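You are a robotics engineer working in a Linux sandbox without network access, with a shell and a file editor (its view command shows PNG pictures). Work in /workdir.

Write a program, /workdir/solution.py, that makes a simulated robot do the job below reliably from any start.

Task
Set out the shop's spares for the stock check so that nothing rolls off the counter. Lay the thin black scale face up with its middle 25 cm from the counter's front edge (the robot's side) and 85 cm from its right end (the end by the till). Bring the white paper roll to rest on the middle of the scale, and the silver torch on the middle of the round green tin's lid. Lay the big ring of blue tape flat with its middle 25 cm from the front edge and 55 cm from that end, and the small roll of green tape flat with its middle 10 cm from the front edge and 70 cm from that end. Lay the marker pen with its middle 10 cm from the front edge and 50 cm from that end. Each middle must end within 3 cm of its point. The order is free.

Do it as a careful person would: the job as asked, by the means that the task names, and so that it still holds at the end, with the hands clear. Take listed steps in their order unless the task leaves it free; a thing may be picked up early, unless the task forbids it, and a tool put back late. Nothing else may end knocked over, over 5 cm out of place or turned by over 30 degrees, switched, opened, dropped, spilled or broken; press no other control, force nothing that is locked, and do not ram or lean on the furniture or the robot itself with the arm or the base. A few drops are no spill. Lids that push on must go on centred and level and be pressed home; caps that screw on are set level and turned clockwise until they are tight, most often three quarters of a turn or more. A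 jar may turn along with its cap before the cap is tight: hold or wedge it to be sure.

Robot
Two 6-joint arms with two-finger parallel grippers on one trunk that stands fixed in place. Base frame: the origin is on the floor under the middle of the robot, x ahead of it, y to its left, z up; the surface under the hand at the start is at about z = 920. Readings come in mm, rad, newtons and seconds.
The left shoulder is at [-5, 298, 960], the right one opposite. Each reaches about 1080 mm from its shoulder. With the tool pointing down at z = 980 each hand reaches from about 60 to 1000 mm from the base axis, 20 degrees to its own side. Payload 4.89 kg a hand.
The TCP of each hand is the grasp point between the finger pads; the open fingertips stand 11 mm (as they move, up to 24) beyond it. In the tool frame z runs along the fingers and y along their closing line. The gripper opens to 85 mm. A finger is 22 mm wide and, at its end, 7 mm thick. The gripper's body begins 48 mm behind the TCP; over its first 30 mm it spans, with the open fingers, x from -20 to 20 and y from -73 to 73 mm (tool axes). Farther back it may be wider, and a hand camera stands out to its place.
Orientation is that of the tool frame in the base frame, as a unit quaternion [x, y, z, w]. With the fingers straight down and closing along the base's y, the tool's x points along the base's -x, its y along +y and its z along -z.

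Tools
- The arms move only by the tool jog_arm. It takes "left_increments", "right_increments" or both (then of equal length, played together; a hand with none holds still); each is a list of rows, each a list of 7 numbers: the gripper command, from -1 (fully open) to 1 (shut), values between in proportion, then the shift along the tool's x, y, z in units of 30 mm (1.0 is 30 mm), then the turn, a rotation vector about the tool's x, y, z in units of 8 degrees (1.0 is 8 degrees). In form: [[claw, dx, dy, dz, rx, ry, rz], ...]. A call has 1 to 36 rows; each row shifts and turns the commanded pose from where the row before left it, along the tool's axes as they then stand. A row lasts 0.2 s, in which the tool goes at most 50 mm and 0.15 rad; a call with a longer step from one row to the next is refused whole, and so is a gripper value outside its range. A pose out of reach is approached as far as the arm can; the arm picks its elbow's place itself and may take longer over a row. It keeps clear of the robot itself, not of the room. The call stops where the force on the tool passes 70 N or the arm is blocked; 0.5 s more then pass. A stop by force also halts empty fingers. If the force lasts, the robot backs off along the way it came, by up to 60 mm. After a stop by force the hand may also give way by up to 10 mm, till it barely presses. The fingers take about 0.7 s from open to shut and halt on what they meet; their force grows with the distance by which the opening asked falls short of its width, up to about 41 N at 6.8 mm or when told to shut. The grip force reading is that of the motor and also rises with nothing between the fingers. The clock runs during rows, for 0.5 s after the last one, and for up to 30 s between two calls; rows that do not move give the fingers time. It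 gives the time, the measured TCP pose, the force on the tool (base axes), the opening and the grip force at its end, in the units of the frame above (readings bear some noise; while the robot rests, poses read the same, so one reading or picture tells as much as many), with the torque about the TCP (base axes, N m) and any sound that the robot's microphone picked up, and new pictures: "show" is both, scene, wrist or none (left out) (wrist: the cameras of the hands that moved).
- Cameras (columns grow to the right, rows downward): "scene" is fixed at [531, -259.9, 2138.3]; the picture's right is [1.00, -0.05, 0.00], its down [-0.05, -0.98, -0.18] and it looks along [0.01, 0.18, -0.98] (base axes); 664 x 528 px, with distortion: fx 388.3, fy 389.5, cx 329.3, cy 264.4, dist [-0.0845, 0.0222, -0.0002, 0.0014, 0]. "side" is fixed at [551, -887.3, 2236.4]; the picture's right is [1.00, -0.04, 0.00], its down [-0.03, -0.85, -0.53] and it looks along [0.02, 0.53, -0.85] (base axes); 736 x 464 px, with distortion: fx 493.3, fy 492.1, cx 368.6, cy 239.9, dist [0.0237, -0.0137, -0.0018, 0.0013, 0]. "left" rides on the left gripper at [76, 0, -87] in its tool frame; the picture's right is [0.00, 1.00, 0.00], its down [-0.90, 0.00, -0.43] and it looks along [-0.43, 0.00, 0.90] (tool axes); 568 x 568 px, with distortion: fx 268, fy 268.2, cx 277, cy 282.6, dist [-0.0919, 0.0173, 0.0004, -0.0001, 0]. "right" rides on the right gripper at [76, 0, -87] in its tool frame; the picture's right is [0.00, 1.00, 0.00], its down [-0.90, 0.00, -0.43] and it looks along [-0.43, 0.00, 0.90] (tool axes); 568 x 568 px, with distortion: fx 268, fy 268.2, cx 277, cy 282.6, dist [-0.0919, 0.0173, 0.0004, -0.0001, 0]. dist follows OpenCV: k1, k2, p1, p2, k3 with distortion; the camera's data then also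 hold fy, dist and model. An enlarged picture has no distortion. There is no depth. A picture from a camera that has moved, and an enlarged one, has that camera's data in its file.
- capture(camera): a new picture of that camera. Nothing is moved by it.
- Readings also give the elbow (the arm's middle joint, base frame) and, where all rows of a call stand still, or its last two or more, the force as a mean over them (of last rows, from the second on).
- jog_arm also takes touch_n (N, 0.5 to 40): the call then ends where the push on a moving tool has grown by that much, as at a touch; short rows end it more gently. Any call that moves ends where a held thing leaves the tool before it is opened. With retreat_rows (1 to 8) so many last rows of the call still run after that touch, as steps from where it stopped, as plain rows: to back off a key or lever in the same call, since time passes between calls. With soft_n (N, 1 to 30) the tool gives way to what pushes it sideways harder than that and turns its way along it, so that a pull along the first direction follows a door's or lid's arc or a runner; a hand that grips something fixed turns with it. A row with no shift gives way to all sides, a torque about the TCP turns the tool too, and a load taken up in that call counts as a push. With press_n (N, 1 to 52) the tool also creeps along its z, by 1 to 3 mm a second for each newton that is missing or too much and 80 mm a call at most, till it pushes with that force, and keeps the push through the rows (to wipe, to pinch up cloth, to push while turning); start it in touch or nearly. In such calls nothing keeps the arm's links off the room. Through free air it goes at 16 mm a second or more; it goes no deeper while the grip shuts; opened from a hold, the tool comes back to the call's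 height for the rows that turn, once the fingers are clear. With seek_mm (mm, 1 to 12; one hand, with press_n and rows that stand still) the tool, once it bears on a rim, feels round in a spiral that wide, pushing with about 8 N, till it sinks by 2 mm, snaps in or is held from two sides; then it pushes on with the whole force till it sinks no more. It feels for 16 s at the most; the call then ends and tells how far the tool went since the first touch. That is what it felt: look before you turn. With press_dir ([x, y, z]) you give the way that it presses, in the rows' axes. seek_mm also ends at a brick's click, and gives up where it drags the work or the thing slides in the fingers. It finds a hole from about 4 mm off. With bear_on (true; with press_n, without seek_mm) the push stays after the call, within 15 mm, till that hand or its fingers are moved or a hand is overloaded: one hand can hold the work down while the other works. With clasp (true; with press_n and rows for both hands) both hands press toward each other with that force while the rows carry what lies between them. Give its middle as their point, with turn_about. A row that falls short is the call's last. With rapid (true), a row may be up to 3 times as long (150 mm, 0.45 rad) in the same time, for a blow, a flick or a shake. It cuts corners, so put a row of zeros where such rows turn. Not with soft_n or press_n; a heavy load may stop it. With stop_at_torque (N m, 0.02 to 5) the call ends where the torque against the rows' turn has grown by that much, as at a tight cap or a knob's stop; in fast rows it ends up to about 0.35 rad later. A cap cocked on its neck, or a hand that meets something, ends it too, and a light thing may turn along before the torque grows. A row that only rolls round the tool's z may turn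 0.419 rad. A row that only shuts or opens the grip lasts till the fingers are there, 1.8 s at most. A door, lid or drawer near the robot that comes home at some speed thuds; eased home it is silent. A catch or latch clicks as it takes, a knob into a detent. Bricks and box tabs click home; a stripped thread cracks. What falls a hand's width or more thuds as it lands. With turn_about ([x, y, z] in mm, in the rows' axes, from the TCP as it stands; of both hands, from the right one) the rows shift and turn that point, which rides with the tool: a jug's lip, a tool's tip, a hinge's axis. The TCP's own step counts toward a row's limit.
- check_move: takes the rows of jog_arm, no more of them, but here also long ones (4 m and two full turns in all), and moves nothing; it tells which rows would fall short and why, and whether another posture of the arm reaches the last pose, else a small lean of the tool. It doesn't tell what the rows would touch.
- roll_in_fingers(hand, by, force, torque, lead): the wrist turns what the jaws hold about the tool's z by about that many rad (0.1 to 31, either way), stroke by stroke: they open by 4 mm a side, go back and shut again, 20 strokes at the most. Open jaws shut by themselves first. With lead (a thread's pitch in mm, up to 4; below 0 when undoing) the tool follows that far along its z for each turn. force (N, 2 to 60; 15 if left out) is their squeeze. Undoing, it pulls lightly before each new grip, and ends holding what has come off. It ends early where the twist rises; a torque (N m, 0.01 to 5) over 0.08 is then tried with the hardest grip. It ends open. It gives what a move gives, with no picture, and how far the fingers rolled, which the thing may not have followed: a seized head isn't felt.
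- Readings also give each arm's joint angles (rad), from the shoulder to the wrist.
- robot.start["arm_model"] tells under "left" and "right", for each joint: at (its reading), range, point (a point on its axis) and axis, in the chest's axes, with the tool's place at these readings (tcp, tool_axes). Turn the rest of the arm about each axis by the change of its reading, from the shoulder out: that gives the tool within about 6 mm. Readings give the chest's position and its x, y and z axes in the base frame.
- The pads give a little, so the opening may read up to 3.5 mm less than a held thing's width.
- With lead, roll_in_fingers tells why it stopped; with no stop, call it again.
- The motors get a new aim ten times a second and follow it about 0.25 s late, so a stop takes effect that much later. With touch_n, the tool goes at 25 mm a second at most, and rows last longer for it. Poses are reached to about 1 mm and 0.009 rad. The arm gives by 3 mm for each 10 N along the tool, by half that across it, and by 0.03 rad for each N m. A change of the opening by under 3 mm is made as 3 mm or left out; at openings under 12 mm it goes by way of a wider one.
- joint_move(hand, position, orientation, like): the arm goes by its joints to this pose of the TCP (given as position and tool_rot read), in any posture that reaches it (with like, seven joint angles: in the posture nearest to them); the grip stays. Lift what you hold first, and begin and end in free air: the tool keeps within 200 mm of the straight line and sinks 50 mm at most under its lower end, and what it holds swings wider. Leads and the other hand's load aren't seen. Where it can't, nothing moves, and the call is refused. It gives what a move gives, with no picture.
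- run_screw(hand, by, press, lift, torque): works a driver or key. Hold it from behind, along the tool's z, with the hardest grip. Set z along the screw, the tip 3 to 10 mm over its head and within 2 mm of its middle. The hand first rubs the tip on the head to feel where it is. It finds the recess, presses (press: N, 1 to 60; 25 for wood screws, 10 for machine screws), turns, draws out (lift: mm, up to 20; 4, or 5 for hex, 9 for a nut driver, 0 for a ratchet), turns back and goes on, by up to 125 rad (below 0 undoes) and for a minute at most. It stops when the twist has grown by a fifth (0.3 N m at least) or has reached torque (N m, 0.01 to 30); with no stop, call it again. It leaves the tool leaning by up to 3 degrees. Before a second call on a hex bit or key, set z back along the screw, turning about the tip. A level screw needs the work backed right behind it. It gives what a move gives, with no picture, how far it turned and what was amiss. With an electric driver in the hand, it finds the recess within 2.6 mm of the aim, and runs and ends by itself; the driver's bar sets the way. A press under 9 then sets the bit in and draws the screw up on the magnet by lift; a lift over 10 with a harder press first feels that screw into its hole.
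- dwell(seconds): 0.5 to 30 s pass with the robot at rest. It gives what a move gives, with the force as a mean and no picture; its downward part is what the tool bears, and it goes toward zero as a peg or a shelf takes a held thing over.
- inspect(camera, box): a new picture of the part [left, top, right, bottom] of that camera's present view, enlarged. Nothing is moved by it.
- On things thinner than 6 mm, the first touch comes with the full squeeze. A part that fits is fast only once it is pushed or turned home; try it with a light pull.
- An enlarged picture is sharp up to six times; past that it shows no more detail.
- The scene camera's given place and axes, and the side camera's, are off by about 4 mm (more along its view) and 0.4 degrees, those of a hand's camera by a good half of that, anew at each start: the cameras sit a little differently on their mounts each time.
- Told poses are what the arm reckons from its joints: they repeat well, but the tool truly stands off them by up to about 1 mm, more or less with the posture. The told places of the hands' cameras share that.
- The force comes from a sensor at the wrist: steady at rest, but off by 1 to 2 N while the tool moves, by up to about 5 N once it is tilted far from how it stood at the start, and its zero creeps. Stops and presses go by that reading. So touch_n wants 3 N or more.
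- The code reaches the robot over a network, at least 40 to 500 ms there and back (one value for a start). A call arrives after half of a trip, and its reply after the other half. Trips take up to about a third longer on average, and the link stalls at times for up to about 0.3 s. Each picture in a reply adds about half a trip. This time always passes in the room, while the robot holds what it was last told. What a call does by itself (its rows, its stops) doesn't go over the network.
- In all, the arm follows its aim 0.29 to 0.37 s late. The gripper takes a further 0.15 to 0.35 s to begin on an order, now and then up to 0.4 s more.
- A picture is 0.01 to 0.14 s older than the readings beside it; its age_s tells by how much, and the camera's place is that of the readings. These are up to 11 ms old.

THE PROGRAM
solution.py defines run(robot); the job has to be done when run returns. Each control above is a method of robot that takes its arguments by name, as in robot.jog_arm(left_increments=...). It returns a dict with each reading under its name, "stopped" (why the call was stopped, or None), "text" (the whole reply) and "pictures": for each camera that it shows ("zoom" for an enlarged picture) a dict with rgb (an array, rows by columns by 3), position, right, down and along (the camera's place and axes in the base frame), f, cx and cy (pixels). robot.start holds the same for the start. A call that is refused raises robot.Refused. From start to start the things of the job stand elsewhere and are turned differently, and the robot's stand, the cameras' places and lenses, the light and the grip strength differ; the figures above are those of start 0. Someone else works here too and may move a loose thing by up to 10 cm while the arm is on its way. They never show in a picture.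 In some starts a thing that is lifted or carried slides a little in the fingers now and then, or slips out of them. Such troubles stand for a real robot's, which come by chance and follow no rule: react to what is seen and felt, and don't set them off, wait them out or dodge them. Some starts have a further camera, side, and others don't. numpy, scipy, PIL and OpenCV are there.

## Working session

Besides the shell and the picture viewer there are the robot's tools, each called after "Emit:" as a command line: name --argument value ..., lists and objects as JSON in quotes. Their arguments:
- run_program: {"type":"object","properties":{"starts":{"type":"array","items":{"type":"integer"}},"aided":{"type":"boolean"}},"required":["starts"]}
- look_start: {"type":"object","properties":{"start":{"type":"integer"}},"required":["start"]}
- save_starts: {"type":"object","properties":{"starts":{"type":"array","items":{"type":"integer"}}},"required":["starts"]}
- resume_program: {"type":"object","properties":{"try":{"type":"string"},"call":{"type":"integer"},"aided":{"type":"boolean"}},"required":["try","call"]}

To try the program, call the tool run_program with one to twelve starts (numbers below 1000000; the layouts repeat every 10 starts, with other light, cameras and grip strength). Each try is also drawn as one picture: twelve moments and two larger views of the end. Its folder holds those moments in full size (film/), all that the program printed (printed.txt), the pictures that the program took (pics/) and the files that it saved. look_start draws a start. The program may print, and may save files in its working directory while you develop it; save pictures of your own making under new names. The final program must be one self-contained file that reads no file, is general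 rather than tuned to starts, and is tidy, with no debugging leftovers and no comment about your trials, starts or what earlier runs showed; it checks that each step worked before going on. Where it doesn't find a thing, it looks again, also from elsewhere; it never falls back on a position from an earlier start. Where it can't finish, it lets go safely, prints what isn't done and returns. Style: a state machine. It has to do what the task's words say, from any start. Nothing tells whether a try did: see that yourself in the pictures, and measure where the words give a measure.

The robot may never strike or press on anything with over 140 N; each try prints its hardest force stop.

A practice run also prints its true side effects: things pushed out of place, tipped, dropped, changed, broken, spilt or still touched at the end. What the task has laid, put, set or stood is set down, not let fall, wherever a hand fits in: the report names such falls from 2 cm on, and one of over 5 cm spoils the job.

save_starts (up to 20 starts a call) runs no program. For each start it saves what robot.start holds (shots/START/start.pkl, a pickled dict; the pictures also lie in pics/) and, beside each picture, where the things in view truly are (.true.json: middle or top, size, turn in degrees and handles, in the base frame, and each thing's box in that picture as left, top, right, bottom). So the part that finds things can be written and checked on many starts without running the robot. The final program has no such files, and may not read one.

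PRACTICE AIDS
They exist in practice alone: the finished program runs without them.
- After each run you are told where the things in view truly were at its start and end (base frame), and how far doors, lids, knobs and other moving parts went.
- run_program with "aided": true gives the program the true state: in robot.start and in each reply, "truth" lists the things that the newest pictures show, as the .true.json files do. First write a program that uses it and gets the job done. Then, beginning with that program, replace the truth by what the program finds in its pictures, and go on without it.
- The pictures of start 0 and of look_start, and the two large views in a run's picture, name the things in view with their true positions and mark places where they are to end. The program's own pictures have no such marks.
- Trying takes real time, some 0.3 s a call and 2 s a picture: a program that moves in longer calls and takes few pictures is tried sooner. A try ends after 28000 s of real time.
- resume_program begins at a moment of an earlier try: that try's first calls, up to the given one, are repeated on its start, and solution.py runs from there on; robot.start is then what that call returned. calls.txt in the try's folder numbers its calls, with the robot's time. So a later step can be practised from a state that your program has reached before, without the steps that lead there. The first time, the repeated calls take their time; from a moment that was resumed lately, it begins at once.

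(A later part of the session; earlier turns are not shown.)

```bash
cd /workdir; cat src/p3_things.py src/p4_view.py
```

```text
# ---------------------------------------------------------------- the things
# A thing lies at a spot (x, y, yaw). Its model tells where its outline falls in a picture, which
# colour sets that outline off, and which colours lie on marks inside it.

class Slab:
    """An upright thing whose plan is a rectangle with round corners: also a disc or a ring.
    Its outline is widest up to bevel under its top."""
    distinct = 1.0

    def __init__(self, name, size, corner, colour, marks, bevel=0.0):
        self.name, self.size, self.corner, self.bevel = name, np.array(size, float), corner, bevel
        self.colour, self.marks = colour, marks
        self.height = size[2]
        self.straight = self.size[:2] / 2 - corner
        self.radius = np.linalg.norm(self.straight) + corner
        self.yaws = np.arange(0, math.pi, math.pi / 24) if self.straight.any() else np.zeros(1)
        angles = np.arange(0.5, 32) * math.pi / 16
        if self.straight.any():
            along = np.linspace(-1, 1, 9)
            sides = [np.c_[along, np.full(9, side)] for side in (-1, 1)]
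            points = np.concatenate(sides + [side[:, ::-1] for side in sides]) * self.straight
            angles = np.repeat([-math.pi / 2, math.pi / 2, math.pi, 0.0], 9)
        else:
            points = np.zeros((len(angles), 2))
        self.rim, self.rim_angles = points + corner * heading(angles)[:, :2], angles

    def outline(self, spots, base, eye, gap):
        """Points that a camera at eye sees gap outside the outline, for each spot."""
        normals = heading(spots[:, 2:] + self.rim_angles)
        points = lay_out(self.rim, spots, base) + gap * normals
        points[..., 2] += np.where(((eye - points) * normals).sum(-1) > 0, 2.0, self.height - self.bevel)
        return points

    def mark_points(self, marks, spots, base, eye):
        return lay_out(marks, spots, base + self.height)

    def margin(self, points, spot):
        """How far points lie outside its plan (below zero: inside)."""
        beyond = np.abs(into_frame(points, spot)) - self.straight
        return np.linalg.norm(np.maximum(beyond, 0), axis=-1) + np.minimum(beyond.max(-1), 0) - self.corner


class Bar:
    """A round thing that lies on its side; profile lists (place along its axis, radius), and
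    distinct is the share of its outline that stands out from what it lies on."""

    def __init__(self, name, profile, colour, marks, two_ended=False, distinct=1.0):
        self.name, self.colour, self.marks, self.distinct = name, colour, marks, distinct
        self.places, self.radii = np.array(profile, float).T
        self.height = 2 * self.radii.max()
        self.size = np.array([np.ptp(self.places), self.height, self.height])
        self.radius = np.linalg.norm(self.size[:2]) / 2
        self.yaws = np.arange(0, math.pi * (1 if two_ended else 2), math.pi / 18)

    def _frames(self, spots, base, eye):
        """Its middles, the directions of its axis, toward the eye and across, and the eye's offsets."""
        middles, axis = at_height(spots, base + self.height / 2)[:, None], heading(spots[:, 2:])
        along = ((eye - middles) * axis).sum(-1, keepdims=True)
        square = eye - middles - along * axis
        toward = unit(square)
        return middles, axis, toward, np.cross(axis, toward), along, np.linalg.norm(square, axis=-1, keepdims=True)

    def outline(self, spots, base, eye, gap):
        """Points that a camera at eye sees gap outside the outline, for each spot."""
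        middles, axis, toward, across, eye_along, eye_off = self._frames(spots, base, eye)
        places = (self.places[-1] - 4) * np.sin(np.linspace(-1.3, 1.3, 11))[:, None] / math.sin(1.3)
        radii = np.interp(places, self.places, self.radii)
        sine = np.minimum(radii / eye_off, 1.0)
        parts = [middles + places * axis + (radii + gap) * (sine * toward + side * np.sqrt(1 - sine ** 2) * across)
                 for side in (-1, 1)]
        angles = np.linspace(-0.65, 0.65, 5)[:, None]
        for place, radius in ((self.places[0], self.radii[0]), (self.places[-1], self.radii[-1])):
            spokes = np.where(eye_along / place > 1, -1, 1) * np.cos(angles) * toward + np.sin(angles) * across
            rim = middles + place * axis + radius * spokes
            normals = unit(np.cross(np.cross(axis, spokes), rim - eye))
            outward = np.sign((normals * (rim - middles)).sum(-1, keepdims=True))
            parts.append(rim + gap * outward * normals)
        return np.concatenate(parts, 1)

    def mark_points(self, marks, spots, base, eye):
        middles, axis, _, across, *_ = self._frames(spots, base, eye)
        return middles + marks[:, :1] * axis + marks[:, 1:] * across

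    def margin(self, points, spot):
        """How far points lie outside its plan (below zero: inside)."""
        along, across = np.moveaxis(into_frame(points, spot), -1, 0)
        beyond = np.stack([np.abs(along) - self.size[0] / 2,
                           np.abs(across) - np.interp(along, self.places, self.radii)], -1)
        return np.linalg.norm(np.maximum(beyond, 0), axis=-1) + np.minimum(beyond.max(-1), 0)


def lay_out(points, spots, z):
    """Points of a thing's plan in the base frame, for each of its spots, at its height z."""
    yaw = spots[:, 2:]
    return (at_height(spots, z)[:, None] + points[:, :1] * heading(yaw)
            + points[:, 1:] * heading(yaw + math.pi / 2))


def footprint(thing, spot):
    """Points that cover the thing's plan."""
    points = grid(*(np.linspace(-size / 2, size / 2, math.ceil(size / 7) + 1) for size in thing.size[:2]))
    return out_of_frame(points[thing.margin(points, np.zeros(3)) < 1.0], spot)


def circle(radius, count=16):
    return radius * heading(np.arange(count) * 2 * math.pi / count)[:, :2]


SCALE = Slab("scale", (220, 170, 18), 20, "plain", [("plain", grid(range(-90, 91, 45), range(-60, 61, 40)))])
TIN = Slab("tin", (190, 190, 78), 95, "other", [("green", circle(85)), ("plain", circle(55))], bevel=3.0)
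BLUE_TAPE = Slab("blue tape", (112, 112, 25), 56, "blue",
                 [("blue", circle(47)), ("not blue", circle(22, 8))])
GREEN_TAPE = Slab("green tape", (62, 62, 19), 31, "green",
                  [("green", circle(25)), ("not green", circle(8, 8))])
ROLL = Bar("paper roll", [(-41, 34), (41, 34)], "white",
           [("white", grid([-26, 0, 26], [-18, 0, 18]))], two_ended=True)
TORCH_PROFILE = [(-81.5, 13), (20, 13.5), (42, 20), (64, 21), (81.5, 20)]
TORCH = Bar("torch", TORCH_PROFILE, "plain", [("plain", grid(range(-70, 71, 20), [-7, 7]))])
# On the tin's white label only the torch's ends stand out, where they cover the green rim.
TORCH_ON_LID = Bar("torch", TORCH_PROFILE, "plain", distinct=0.5,
                   marks=[("plain", grid(place + np.arange(-6, 7, 6), [-6, 6])) for place in range(-70, 71, 14)])
MARKER = Bar("marker pen", [(-66.5, 9), (66.5, 9)], "plain",
             [("white", grid(range(-48, 13, 12), [0])), ("not white", grid(range(32, 57, 8), [-6, 6]))])
THINGS = (TIN, SCALE, BLUE_TAPE, GREEN_TAPE, ROLL, TORCH, MARKER)
STANDS = (TIN, SCALE)           # what other things can lie on

# Goals on the counter: distance from its front edge and from its right end.
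POINTS = {SCALE: (250, 850), BLUE_TAPE: (250, 550), GREEN_TAPE: (100, 700), MARKER: (100, 500)}
# Goals on the middle of another thing.
STAND_OF = {ROLL: SCALE, TORCH: TIN}


# ---------------------------------------------------------------- seeing

class View:
    """One picture, turned into maps of how much each pixel differs from the counter's colour."""
    COARSE = 4                  # pixels to a cell of the masks and of the counter's colour

    def __init__(self, picture, robot_boxes, on_hand, corner):
        self.eye = np.array(picture["position"], float)
        self.axes = np.array([picture["right"], picture["down"], picture["along"]], float).T
        self.focal = np.array([picture["f"], picture.get("fy", picture["f"])])
        self.centre = np.array([picture["cx"], picture["cy"]])
        self.dist = np.array(picture.get("dist", np.zeros(5)), float)
        self.on_hand = on_hand
        self.size = picture["rgb"].shape[1::-1]
        self.cells = (self.size[0] // self.COARSE, self.size[1] // self.COARSE)
        rays = self._rays()
        hidden = robot_boxes.hide(self.eye, rays).reshape(self.cells[::-1])
        free = ~ndimage.binary_dilation(hidden, iterations=2)
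        self.maps = self._colours(picture["rgb"], free & self._on_counter(rays, corner))
        self.seen = cv2.resize(free.astype(np.float32), self.size)

    def _rays(self):
        rows, columns = (grid(range(self.cells[1]), range(self.cells[0])).T + 0.5) * self.COARSE - 0.5
        pixels = (np.c_[columns, rows] - self.centre) / self.focal
        ideal = cv2.undistortPoints(pixels[:, None], np.eye(3), self.dist)[:, 0]
        return np.c_[ideal, np.ones(len(ideal))] @ self.axes.T

    def _on_counter(self, rays, corner):
        landing = self.eye + rays * (TOP - self.eye[2]) / np.minimum(rays[:, 2:], -1e-3)
        local = into_frame(landing, corner)
        return ((local > 0) & (local < WORK_AREA)).all(1).reshape(self.cells[::-1])

    def _colours(self, rgb, region):
        """The counter is bluish; white, grey and black are all warmer, and shadows are not."""
        red, green, blue = cv2.split(np.log(cv2.GaussianBlur(rgb.astype(np.float32), (0, 0), 0.7) + 4))
        tones = cv2.merge([red - blue, green - (red + blue) / 2, (red + green + blue) / 3])
        cells = cv2.resize(tones, self.cells, interpolation=cv2.INTER_AREA)
        sample = cells[region] if region.any() else cells.reshape(-1, 3)
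        cool = np.abs(sample[:, 0] - np.percentile(sample[:, 0], 20, method="lower")) < 0.04
        usual = ground = np.median(sample[cool], 0)
        for _ in range(3):
            weight = (region & (np.abs(cells - ground)[..., :2] < 0.055).all(-1)).astype(np.float32)
            ground = ((cv2.GaussianBlur(cells * weight[..., None], (0, 0), 10) + 0.01 * usual)
                      / (cv2.GaussianBlur(weight, (0, 0), 10)[..., None] + 0.01))
        warmth, greenness, light = cv2.split(tones - cv2.resize(ground, self.size))
        maps = {"green": ramp(greenness, 0.12, 0.32), "blue": ramp(-warmth, 0.12, 0.35)}
        maps["plain"] = ramp(warmth, 0.04, 0.13) * (1 - maps["green"])
        maps["white"] = maps["plain"] * ramp(light, -0.05, 0.35)
        maps["other"] = np.minimum(maps["plain"] + maps["green"] + maps["blue"], 1)
        return {"light": light, **maps, **{"not " + name: 1 - values for name, values in maps.items()}}

    def pixels(self, points):
        local = (points - self.eye) @ self.axes
        depth = np.maximum(local[..., 2], 1e-3)
        x, y = np.clip(local[..., 0] / depth, -1.5, 1.5), np.clip(local[..., 1] / depth, -1.5, 1.5)
        k1, k2, p1, p2, k3 = self.dist
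        r2 = x * x + y * y
        gain = 1 + r2 * (k1 + r2 * (k2 + r2 * k3))
        bent = np.stack([x * gain + 2 * p1 * x * y + p2 * (r2 + 2 * x * x),
                         y * gain + 2 * p2 * x * y + p1 * (r2 + 2 * y * y)], -1)
        return (bent * self.focal + self.centre).astype(np.float32)

    def read(self, colour, points):
        """How much of that colour shows at rows of points, and whether they are in sight."""
        pixels = self.pixels(points)
        return [cv2.remap(image, pixels, None, cv2.INTER_LINEAR) for image in (self.maps[colour], self.seen)]

    def grain(self, spot):
        """The size of a pixel at that spot."""
        return np.linalg.norm(at_height(spot, TOP) - self.eye) / self.focal[0]

    def worth(self, spot):
        """A near view counts for more than a far one, and a steep one for more than a flat one."""
        return unit(self.eye - at_height(spot, TOP))[2] ** 2 / self.grain(spot)

    def match(self, thing, spots, base, gap):
        """For each spot: how well the thing's outline and its marks fit, and the share in sight."""
        inside, inside_seen = self.read(thing.colour, thing.outline(spots, base, self.eye, -gap))
        outside, outside_seen = self.read(thing.colour, thing.outline(spots, base, self.eye, gap))
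        seen = inside_seen * outside_seen
        edge = ((inside - outside) * seen).sum(1) / (thing.distinct * seen.sum(1) + 1)
        marks = np.ones(len(spots))
        for colour, points in thing.marks:
            shown, mark_seen = self.read(colour, thing.mark_points(points, spots, base, self.eye))
            marks = np.minimum(marks, ((shown * mark_seen).sum(1) + 0.4) / (mark_seen.sum(1) + 0.5))
        return edge, marks, seen.mean(1)

    def share(self, thing, sighting):
        """The share of the thing's outline that would be in sight if it lay there."""
        return self.match(thing, sighting.spot[None], sighting.base, 3.0)[2][0]

    def fit(self, thing, spot, base):
        """The spot near by at which the thing fits best, its score, and the share in sight."""
        turns = [0] if len(thing.yaws) == 1 else range(-2, 3)
        spots = spot + grid(range(-2, 3), range(-2, 3), turns) * [5.0, 5.0, 5.0 / thing.radius]
        edge, marks, _ = self.match(thing, spots, base, 5.0)
        spot, slack = spots[np.argmax(edge + 0.3 * marks)], 2.2 + 0.4 * self.grain(spot)
        nudges = np.diag([1.0, 1.0, (len(thing.yaws) > 1) / thing.radius])
        for tolerance in (8.0, 5.0, slack, slack):
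            offsets, clear, slopes = self._edges(thing, spot, base, nudges)
            weights = clear / (1 + (offsets / tolerance) ** 4)
            normal = (slopes.T * weights) @ slopes + np.diag([0.3, 0.3, 0.3, 5.0])
            change = np.linalg.solve(normal, (slopes.T * weights) @ offsets)
            spot = spot + change[:3] @ nudges
        misfit = offsets - slopes @ np.r_[change[:3], np.clip(change[3], -2.5, 2.5)]
        _, marks, seen = self.match(thing, spot[None], base, 7.0)
        outline = np.mean(clear / (1 + (misfit / slack) ** 4)) / (thing.distinct * seen[0] + 0.02)
        return spot, float(min(outline, 1.0) * marks[0]), float(seen[0])

    def _edges(self, thing, spot, base, nudges):
        """Along the model's outline: how far outside it the picture's edge lies, how clear that
        edge is, and how far each nudge of the spot, or a swelling by blur, moves the outline out."""
        gaps = np.linspace(-7.0, 7.0, 15)
        outline, outer = (thing.outline(spot[None], base, self.eye, gap)[0] for gap in (0.0, 1.0))
        shown, seen = self.read(thing.colour, outline + gaps[:, None, None] * (outer - outline))
        inside, outside = shown[:3].mean(0), shown[-2:].mean(0)
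        filled = np.clip((shown - outside) / np.maximum(inside - outside, 0.1), 0, 1)
        pixels = self.pixels(outline)
        moved = self.pixels(thing.outline(spot + nudges, base, self.eye, 0.0)) - pixels
        outward = self.pixels(outer) - pixels
        slopes = (moved * outward).sum(-1) / ((outward ** 2).sum(-1) + 1e-9)
        clear = ramp(inside - outside, 0.15, 0.6) * seen.min(0)
        return filled.sum(0) - len(gaps) / 2, clear, np.c_[slopes.T, np.ones(len(outline))]

    def guesses(self, thing, places, base):
        """The few spots, out of these places at any yaw, at which the thing may lie."""
        colour, points = thing.marks[0]
        if len(thing.yaws) == 1:
            points = thing.mark_points(points[::2], at_height(places, 0.0), base, self.eye)
        else:
            points = at_height(places, base + thing.height / 2)[:, None]
        shown, seen = self.read(colour, points)
        spots = at_height(places, 0.0)[(shown * seen).mean(1) > 0.5]
        if not len(spots):
            return []
        tries = [spots + [0, 0, yaw] for yaw in thing.yaws]
        scores = [np.prod(self.match(thing, turned, base, 6.0), 0) for turned in tries]
        spots, scores, found = np.concatenate(tries), np.concatenate(scores), []
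        while len(found) < 3 and scores.max() > 0.2:
            found.append(spots[scores.argmax()])
            scores[np.linalg.norm(spots[:, :2] - found[-1][:2], axis=1) < 35] = 0
        return found

    def carve(self, cells, sightings):
        """Which cells of space this view shows to be empty, and which filled by something unknown."""
        self.maps["top"] = np.zeros_like(self.seen)
        for thing, sighting in sightings.items():
            outline = self.pixels(thing.outline(sighting.spot[None], sighting.base, self.eye, 14.0))
            cv2.fillConvexPoly(self.maps["top"], cv2.convexHull(outline[0].astype(np.int32)),
                               sighting.base + thing.height)
        top, seen = self.read("top", cells)
        filled = (self.read("other", cells)[0] > 0.3) | (np.abs(self.read("light", cells)[0]) > 0.55)
        return (seen > 0.9) & np.where(top > 0, cells[..., 2] > top, ~filled), (seen > 0.9) & (top == 0) & filled


class Sighting(NamedTuple):
    """Where a thing lies, or is to lie."""
    spot: np.ndarray
    stand: Slab = None          # the thing that it lies on, unless that is the counter
    score: float = 1.0
    close: bool = False         # seen from close by with a hand's camera

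    @property
    def base(self):
        return TOP + (self.stand.height if self.stand else 0.0)

    def lay(self, pose):
        """A pose that is given in the thing's frame, in the base frame."""
        axes = turn(self.spot[2] * UP)
        return Pose(at_height(self.spot, self.base) + axes @ pose.at, axes @ pose.axes)


def confirm(model, views, guess, least_share):
    """Fit the model in every view that shows enough of that place, and pool what they say.
    The hands' cameras are truer than the fixed ones, so they alone tell the spot if they can."""
    spot, base = guess.spot, guess.base
    fits = [(view, *view.fit(model, spot, base)) for view in views if view.share(model, guess) > least_share]
    if not fits:
        return None
    weights = [seen ** 2 * view.worth(spot) + 1e-9 for view, _, _, seen in fits]
    score = float(np.average([fit[2] for fit in fits], weights=weights))
    fits = [fit for fit in fits if fit[0].on_hand and fit[2] > 0.6 * score] or fits
    weights = [(quality * seen ** 2 * view.worth(spot)) ** 2 + 1e-9 for view, _, quality, seen in fits]
    close = any(view.grain(spot) < 1.4 and seen > 0.4 for view, _, _, seen in fits)
    return Sighting(np.average([fit[1] for fit in fits], 0, weights), guess.stand, score, close)


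def find_corner(views):
    """The counter's front right corner as a spot whose x axis points away from the robot, or None."""
    def contrast(corners, line, across, gap):
        total, count = np.zeros(len(corners)), np.full(len(corners), 10.0)
        for view in views:
            outer, outer_seen = view.read("other", lay_out(line - gap * across, corners, TOP))
            inner, inner_seen = view.read("other", lay_out(line + gap * across, corners, TOP))
            total += ((outer - inner) * outer_seen * inner_seen).sum(1)
            count += (outer_seen * inner_seen).sum(1)
        return total / count

    def best(corners, edges, gap):
        scores = np.array([contrast(corners, *edge, gap) for edge in edges])
        index = scores.sum(0).argmax()
        return corners[index], scores[:, index].min()

    front = grid([0], range(20, 1300, 10)), np.array([1, 0])
    end = grid(range(20, 450, 5), [0]), np.array([0, 1])
    corner, _ = best(grid(range(200, 800, 6), [-700], np.arange(-0.2, 0.21, 0.01)), [front], 8.0)
    corner, _ = best(corner + heading(corner[2] + math.pi / 2) * np.arange(-400, 400, 4)[:, None], [end], 8.0)
    for step in (3.0, 1.0):
        around = grid(*[range(-4, 5)] * 3) * [step, step, step / 1000]
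        corner, _ = best(corner + around, [front, end], step + 1.5)
    return corner if best(corner[None], [front, end], 8.0)[1] > 0.5 else None
```

```bash
cd /workdir; cat src/p5_counter.py src/p6_plans.py
```

```text
# ---------------------------------------------------------------- what is known of the counter

class Counter:
    """The counter's corner, where the things lie on it, and what else stands there."""
    BELIEVED = 0.55             # the score from which a sighting counts
    EXPECTED = 0.15             # what it may fall short of that where the thing was last seen
    CERTAIN = 0.75              # the score that makes a further search needless
    ON_POINT = 12.0             # a thing that is seen this near to its goal is left there
    STILL_ON_POINT = 19.0       # and is not taken up again until it is seen this far off
    NEAR_BY = 150.0             # how far from its last place a thing is sought between two surveys

    def __init__(self, corner):
        self.corner, self.sightings, self.clutter = corner, {}, np.zeros((0, 3))
        self.settled = set()

    def point(self, depth, length):
        return out_of_frame([depth, length], self.corner)

    def goal(self, thing):
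        """Where the thing is to lie; None while what it is to lie on isn't found."""
        if thing in POINTS:
            return Sighting(at_height(self.point(*POINTS[thing]), 0.0))
        stand = STAND_OF[thing]
        return Sighting(at_height(self.sightings[stand].spot, 0.0), stand) if stand in self.sightings else None

    def miss(self, thing):
        """How far the thing lies from its goal."""
        sighting, goal = self.sightings.get(thing), self.goal(thing)
        if sighting is None or goal is None or sighting.stand is not goal.stand:
            return math.inf
        return distance(sighting.spot, goal.spot)

    def placed(self, thing):
        return self.miss(thing) <= (self.STILL_ON_POINT if thing in self.settled else self.ON_POINT)

    def missing(self):
        return [thing for thing in THINGS if thing not in self.sightings]

    def pillars(self, without=()):
        """All that stands on the counter, as the tops of thin pillars."""
        return np.concatenate([self.clutter] + [self.pillars_of(thing) for thing in self.sightings
                                                if thing not in without])

    def pillars_of(self, thing):
        sighting = self.sightings[thing]
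        return at_height(footprint(thing, sighting.spot), sighting.base + thing.height)

    def locate(self, thing, views, within=math.inf, doubt=0.0):
        """Note where the views show the thing; returns whether they do."""
        old, new = self.sightings.get(thing), self._find(thing, views, within, doubt)
        if new is None:
            return False
        agrees = old and old.stand is new.stand and distance(old.spot, new.spot) < 12
        self.sightings[thing] = old if agrees and old.close and not new.close else new
        return True

    def moved(self, thing, views):
        """Whether the views show the thing somewhere else, or show its place without it."""
        old, new = self.sightings[thing], self._find(thing, views, self.NEAR_BY, 0.0)
        if new is None:
            return any(view.share(thing, old) > 0.5 for view in views)
        return distance(old.spot, new.spot) + thing.radius * abs(wrap(old.spot[2] - new.spot[2])) > 32

    def _find(self, thing, views, within, doubt):
        """Look for the thing where it was, then all round; the best sighting, or None."""
        old = self.sightings.get(thing)
        found = [self._confirm(thing, views, old, 0.2)] if old else []
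        found = [new._replace(score=new.score + self.EXPECTED) for new in found if new]
        if not found or found[0].score < self.CERTAIN + self.EXPECTED:
            found += filter(None, (self._confirm(thing, views, guess, 0.5)
                                   for guess in self._guesses(thing, views, old, within)))
        found = [new for new in found if new.score >= self.BELIEVED - doubt]
        return max(found, key=lambda new: new.score, default=None)

    def _stands(self, thing):
        return [stand for stand in STANDS if stand in self.sightings and thing not in STANDS]

    @staticmethod
    def _model(thing, stand):
        return TORCH_ON_LID if (thing, stand) == (TORCH, TIN) else thing

    def _guesses(self, thing, views, old, within):
        places = out_of_frame(grid(*(np.arange(0, size, 8) for size in WORK_AREA)), self.corner)
        if old:
            places = places[np.linalg.norm(places - old.spot[:2], axis=1) < within]
        guesses = []
        for stand in (None, *self._stands(thing)):
            there = places[stand.margin(places, self.sightings[stand].spot) < 0] if stand else places
            for view in views if len(there) else ():
                for spot in view.guesses(self._model(thing, stand), there, Sighting(None, stand).base):
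                    if not any(guess.stand is stand and distance(guess.spot, spot) < 15
                               and abs(wrap(guess.spot[2] - spot[2])) < 0.3 for guess in guesses):
                        guesses.append(Sighting(spot, stand))
        return guesses

    def _confirm(self, thing, views, guess, least_share):
        """The fit near that guess, unless it lies inside another thing or beside its stand."""
        if guess.stand and guess.stand not in self.sightings:
            return None
        new = confirm(self._model(thing, guess.stand), views, guess, least_share)
        if new is None:
            return None
        under = [stand for stand in self._stands(thing) if stand.margin(new.spot, self.sightings[stand].spot) < 0]
        return new if new.stand is next(iter(under), None) else None

    def map_clutter(self, views):
        """Carve out of the space over the counter all that some view shows to be empty; what is
        left counts if it rests on a foot that two views show."""
        depths, lengths = np.arange(24, WORK_AREA[0] + 100, 10), np.arange(24, WORK_AREA[1] - 30, 10)
        plan, levels = out_of_frame(grid(depths, lengths), self.corner), TOP + np.arange(8.0, 340.0, 15.0)
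        cells = np.array([at_height(plan, level) for level in levels])
        empty, filled = (np.sum(part, 0) for part in zip(*(view.carve(cells, self.sightings) for view in views)))
        feet = ((empty[0] == 0) & (filled[0] >= 2)).reshape(len(depths), len(lengths))
        feet = ndimage.binary_opening(ndimage.binary_fill_holes(feet), np.ones((2, 2)))
        standing = np.cumsum(empty > 0, 0) <= np.arange(len(levels))[:, None] // 3
        tops = np.where(standing & (empty == 0), levels[:, None], TOP).max(0) + 8
        blobs, count = ndimage.label(feet)
        for blob in (blobs.ravel() == number + 1 for number in range(count)):
            tops[blob] = np.percentile(tops[blob], 65)
        self.clutter = at_height(plan, tops)[feet.ravel()]


# ---------------------------------------------------------------- planning

class Grip(NamedTuple):
    width: float                # of the thing between the shut fingers
    opening: float              # of the fingers on their way down
    height: float               # at which the fingers take the thing
    aside: float = 0.0          # from its middle, along the closing line: a ring is taken by its wall


GRIPS = {ROLL: Grip(63, OPEN, 38), TORCH: Grip(30, 56, 22), MARKER: Grip(17, 42, 9),
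         GREEN_TAPE: Grip(60, OPEN, 10), BLUE_TAPE: Grip(20, 50, 12, aside=46)}
TIP_CLEARANCE = 3.0             # between the fingertips and what the thing lies on
STANDOFF = 14.0                 # between the fingers and a thing as they come down to push it
CARRY_HEIGHT = 16.0             # of a carried thing over the bare counter
CLEARANCE = 32.0                # over anything else: more than it can slide down in the fingers
ABOVE = 70.0                    # from there the hand takes its last look and goes on by touch


class Step(NamedTuple):
    """One thing to be carried or pushed to a target."""
    thing: object
    arm: Arm
    opening: float              # of the fingers on their way down
    hold: Pose                  # of the hand, in the thing's frame
    target: Sighting
    way: np.ndarray = None      # of a push, in the thing's frame


def holds(thing):
    """Ways to hold the thing, in its own frame, each with what it costs to prefer it."""
    grip = GRIPS[thing]
    fingers = Boxes.join(*(hand_boxes(opening).pick(FINGERS) for opening in (grip.width, grip.opening)))
    is_bar = isinstance(thing, Bar)
    yaws = (0.0, math.pi) if is_bar else np.arange(16) * math.pi / 8
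    shifts = (0, -15, 15) if thing in (TORCH, MARKER) else (0,)
    rolls = (0.0, -0.2, 0.2) if thing is ROLL else (0.0,)
    for yaw, shift, pitch, roll in product(yaws, shifts, (0.0, -0.2, 0.2, -0.4, 0.4), rolls):
        at = grip.aside * heading(yaw + math.pi / 2) + [shift, 0, grip.height]
        pose = Pose(at, tool_axes(yaw, pitch, roll))
        backing = max(TIP_CLEARANCE - fingers.carried(pose).bottoms().min(), 0.0) / -pose.axes[2, 2]
        if fingertip(grip.width) - backing > 2.0:
            yield pose.backed(backing), 25 * (abs(pitch) + abs(roll)) + 0.4 * abs(shift)


def pushing_holds(way):
    """Ways to set the spread fingers against the side of the scale that faces away from way."""
    hand, yaw = hand_boxes(OPEN), math.atan2(way[1], way[0])
    side = abs(way @ SCALE.size) / 2
    for lean, aside, flip in product((0.0, -0.2, 0.2, -0.4, 0.4, -0.55), (0, -18, 18), (1, -1)):
        pose = Pose(aside * np.cross(UP, way), tool_axes(yaw + (flip < 0) * math.pi, flip * lean))
        pose = pose.shifted((TIP_CLEARANCE + 1.5 - hand.carried(pose).bottoms().min()) * UP)
        tip = pose.at + fingertip(OPEN) * pose.axes[:, 2] - flip * FINGER_HALF_WIDTH * pose.axes[:, 0]
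        ahead = tip @ way + max(math.tan(-lean), 0.0) * (SCALE.height - tip[2])
        if hand.carried(pose).bottoms()[CAMERA] > SCALE.height + 15:
            yield pose.shifted(-(side + ahead) * way), 40 * abs(lean) + 0.4 * abs(aside)


def nudging_holds(thing, way):
    """Ways to set the shut fingers behind a loose thing, edgeways, so that the hand is narrow."""
    hand, yaw = hand_boxes(0.0), math.atan2(way[1], way[0])
    for side, lean in product((-1, 1), (0.0, -0.2, 0.2, -0.4, 0.4)):
        pose = Pose(np.zeros(3), tool_axes(yaw + side * math.pi / 2, lean)).backed(fingertip(0.0) - 8)
        pose = pose.shifted((TIP_CLEARANCE + 1.5 - hand.carried(pose).bottoms().min()) * UP)
        corners = hand.carried(pose).corners().reshape(-1, 3)
        ahead = (corners[corners[:, 2] < thing.height] @ way).max()
        yield pose.shifted(-(thing.size[0] / 2 + ahead) * way), 40 * abs(lean)


class Planner:
    """Chooses the next step from what is known of the counter."""
    ROOMY, TIGHT = 18.0, 3.0    # gaps that cost nothing, and the least that will do

    def __init__(self, counter, arms):
        self.counter, self.arms = counter, arms
        self.set_aside = Tally()

    def next_step(self, wanted):
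        """A step that gets one of the wanted things nearer to its goal, or None."""
        counter = self.counter
        wanted = [thing for thing in wanted if thing in counter.sightings and counter.goal(thing)]
        wanted = [thing for thing in wanted if thing is not ROLL or counter.placed(SCALE)]
        for thing in wanted:
            step = self._for_scale() if thing is SCALE else self.carry(thing, counter.goal(thing))
            if step:
                return step
        wanted = [thing for thing in wanted if thing in GRIPS]
        for thing in sorted(wanted, key=lambda thing: (self.set_aside[thing], -self._goals_covered(thing))):
            step = self.set_aside[thing] < 2 and self._aside(thing, np.zeros((0, 2)))
            if step:
                return step
        return None

    def obstacles(self, arm, without):
        others = [other.boxes(other.pose, OPEN).pillars() for other in self.arms if other is not arm]
        return np.concatenate([self.counter.pillars(without), *others])

    def _cost(self, arm, poses, opening, pillars):
        """What speaks against the arm's going through these poses; infinite if it can't."""
        if not all(arm.reaches(pose) for pose in poses):
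            return math.inf
        gap = self.ROOMY
        for pose in poses:
            gap = arm.boxes(pose, opening).gap(pillars, gap)
            if gap < self.TIGHT:
                return math.inf
        strain = max(arm.stretch(pose) for pose in poses)
        return 1.5 * (self.ROOMY - gap) + 50 * max(strain - 0.8, 0.0) + 2 * abs(arm.twist(poses[0]))

    # ---- carrying

    def carry(self, thing, target, keep_clear=np.zeros((0, 2))):
        """The best way to pick the thing up and lay it at the target, turned as suits, or None."""
        start, opening = self.counter.sightings[thing], GRIPS[thing].opening
        others = self.counter.pillars((thing, target.stand))[:, :2]
        others = np.concatenate([others[np.linalg.norm(others - target.spot[:2], axis=1) < 200], keep_clear])
        ends = []
        for swing in sorted(np.arange(-11, 13) * math.pi / 12, key=abs):
            end = target._replace(spot=at_height(target.spot, start.spot[2] + swing))
            room = thing.margin(others, end.spot).min(initial=self.ROOMY)
            if room > 2 * self.TIGHT:
                ends.append((end, 3 * abs(swing) + self.ROOMY - room))
        best, least = None, math.inf
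        for arm in self.arms if ends else ():
            at_start, at_end = (self.obstacles(arm, (thing, place.stand)) for place in (start, target))
            for hold, cost in sorted(holds(thing), key=lambda pair: pair[1]):
                if cost < least:
                    cost += self._cost(arm, self._way_in(arm, start.lay(hold)), opening, at_start)
                for end, extra in ends:
                    if cost + extra < least:
                        total = cost + extra + self._cost(arm, self._way_in(arm, end.lay(hold)), opening, at_end)
                        if total < least:
                            best, least = Step(thing, arm, opening, hold, end), total
        return best

    @staticmethod
    def _way_in(arm, pose):
        return [pose, pose.shifted(30 * UP), pose.backed(35), arm.within_reach(pose.backed(ABOVE))]

    def _graspable(self, thing, place):
        obstacles = {arm: self.obstacles(arm, (thing, place.stand)) for arm in self.arms}
        return any(self._cost(arm, self._way_in(arm, place.lay(hold)), GRIPS[thing].opening, pillars) < math.inf
                   for hold, _ in holds(thing) for arm, pillars in obstacles.items())

    def _goal_footprints(self, thing):
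        goals = [(other, self.counter.goal(other)) for other in POINTS if other is not thing]
        return [footprint(other, goal.spot) for other, goal in goals]

    def _goals_covered(self, thing):
        spot = self.counter.sightings[thing].spot
        return sum(thing.margin(points, spot).min() < self.ROOMY for points in self._goal_footprints(thing))

    def _aside(self, thing, keep_clear):
        """A step that gets the thing to a free place, as near to its goal as an arm can lay it."""
        counter = self.counter
        if not self._graspable(thing, counter.sightings[thing]):
            return self._nudge(thing)
        taken = np.concatenate([counter.pillars()[:, :2], keep_clear, *self._goal_footprints(None)])
        places = out_of_frame(grid(range(110, 420, 50), range(150, 1400, 50)), counter.corner)
        places = [place for place in places if np.linalg.norm(taken - place, axis=1).min() > thing.radius + 25]
        goal = counter.goal(thing) or counter.sightings[thing]
        for place in sorted(places, key=lambda place: distance(place, goal.spot))[:30]:
            step = self.carry(thing, Sighting(at_height(place, 0.0)))
            if step:
                self.set_aside[thing] += 1
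                return step
        return None

    # ---- pushing

    def _for_scale(self):
        """The next push, or the step that takes a loose thing out of the scale's way."""
        pushes = self._slide((SCALE,))
        if pushes:
            return pushes[0]
        pushes = self._slide((SCALE, *GRIPS))
        if not pushes:
            return None
        starts = [self.counter.sightings[SCALE]] + [push.target for push in pushes]
        lane = np.concatenate([footprint(SCALE, spot) for push, start in zip(pushes, starts) for spot in np.linspace(
            start.spot - 70 * turn(start.spot[2] * UP) @ push.way, push.target.spot, 5)])
        loose = [thing for thing in GRIPS if thing in self.counter.sightings]
        room = {thing: thing.margin(lane, self.counter.sightings[thing].spot).min() for thing in loose}
        for thing in sorted((thing for thing in loose if room[thing] < 50), key=room.get):
            goal = None if thing is ROLL or self.counter.placed(thing) else self.counter.goal(thing)
            step = goal and self.carry(thing, goal, lane) or self._aside(thing, lane)
            if step:
                return step
        return None

    def _slide(self, without):
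        """The best run of pushes along the scale's own axes that brings it to its goal, or None."""
        start = self.counter.sightings[SCALE]
        wanted = into_frame(self.counter.goal(SCALE).spot, start.spot)
        best, least = None, math.inf
        for overshoot, first in product((0, -60, 60, -120, 120), (0, 1)):
            shifts = [(first, wanted[first] + overshoot), (1 - first, wanted[1 - first]), (first, -overshoot)]
            shifts = [(axis, length) for axis, length in shifts if abs(length) > 6]
            pushes, cost, place = [], 40.0 * len(shifts), start
            for axis, length in shifts:
                if cost < least:
                    push, extra = self._push(SCALE, place, np.sign(length) * np.eye(3)[axis], abs(length), without)
                    pushes, cost, place = pushes + [push], cost + extra, push and push.target
            if cost < least:
                best, least = pushes, cost
        return best

    def _nudge(self, thing):
        """The shortest push that brings a hemmed-in thing to where the fingers fit round it, or None."""
        start = self.counter.sightings[thing]
        ways = heading(np.arange(0, 2 * math.pi, math.pi if isinstance(thing, Bar) else math.pi / 4))
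        for length in (40, 70, 100, 130, 170) if start.stand is None else ():
            pushes = [self._push(thing, start, way, length, (thing,)) for way in ways]
            for push, _ in sorted(pushes, key=lambda pair: pair[1]):
                if push and self._graspable(thing, push.target):
                    return push
        return None

    def _push(self, thing, start, way, length, without):
        """The best way to push the thing that far, and its cost. It may graze what it lies against."""
        ahead = turn(start.spot[2] * UP) @ way
        target = Sighting(start.spot + length * ahead)
        others = self.counter.pillars(without)
        rooms = [thing.margin(others, spot).min(initial=self.ROOMY) for spot in np.linspace(start.spot, target.spot, 9)]
        best, least = None, math.inf
        if min(rooms) < min(2 * self.TIGHT, rooms[0] - 2) or into_frame(target.spot, self.counter.corner).min() < 90:
            return best, least
        opening, options = (OPEN, pushing_holds(way)) if thing is SCALE else (0.0, nudging_holds(thing, way))
        options = sorted(options, key=lambda pair: pair[1])
        for arm in self.arms:
            pillars = self.obstacles(arm, without)
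            for hold, cost in options:
                if cost < least:
                    poses = [start.lay(hold).shifted(run * ahead) for run in np.linspace(-STANDOFF, length, 7)]
                    cost += self._cost(arm, poses + [poses[0].shifted(30 * UP)], opening, pillars)
                    if cost < least:
                        best, least = Step(thing, arm, opening, hold, target, way), cost
        return best, least + self.ROOMY - min(rooms[1:])


def route(arm, end, pillars, load=None):
    """Poses from where the arm stands to end that rise over what is in the way. A load (a box in
    the tool frame) is kept low and goes round tall things, so that it has little way to fall;
    its route ends in the air above end."""
    start, margin = arm.pose, 14.0 if load else 30.0
    shift, swing = (20.0, 0.1) if load else (40.0, 0.13)
    low = min(start.at[2], end.at[2]) + CARRY_HEIGHT
    first, last = (Pose(at_height(pose.at, low), pose.axes) if load else pose for pose in (start, end))
    line = [first] + arm.steps(first, last, shift, swing)
    sideways = np.cross(UP, last.at - first.at)

    def rise(pose):
        sagged = [load.carried(pose.shifted((margin - CLEARANCE) * UP))] if load else []
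        return Boxes.join(arm.boxes(pose, arm.width), *sagged).rise(pillars, margin)

    ways = []
    for bow in (0.0, -0.2, 0.2, -0.4, 0.4) if load else (0.0,):
        poses = [arm.within_reach(pose.shifted(bow * math.sin(share) * sideways))
                 for pose, share in zip(line, np.linspace(0, math.pi, len(line)))]
        rises = ndimage.maximum_filter1d([rise(pose) for pose in poses], 3)
        outward = min(first.at[0], last.at[0]) - min(pose.at[0] for pose in poses)
        ways.append((rises.mean() + 20 * abs(bow) + outward,
                     [arm.within_reach(pose.shifted(up * UP)) for pose, up in zip(poses, rises)]))
    corners = [start, *min(ways, key=lambda way: way[0])[1]] + ([] if load else [end])
    return [pose for a, b in zip(corners, corners[1:]) for pose in arm.steps(a, b, 1.15 * shift, 0.14)]
```

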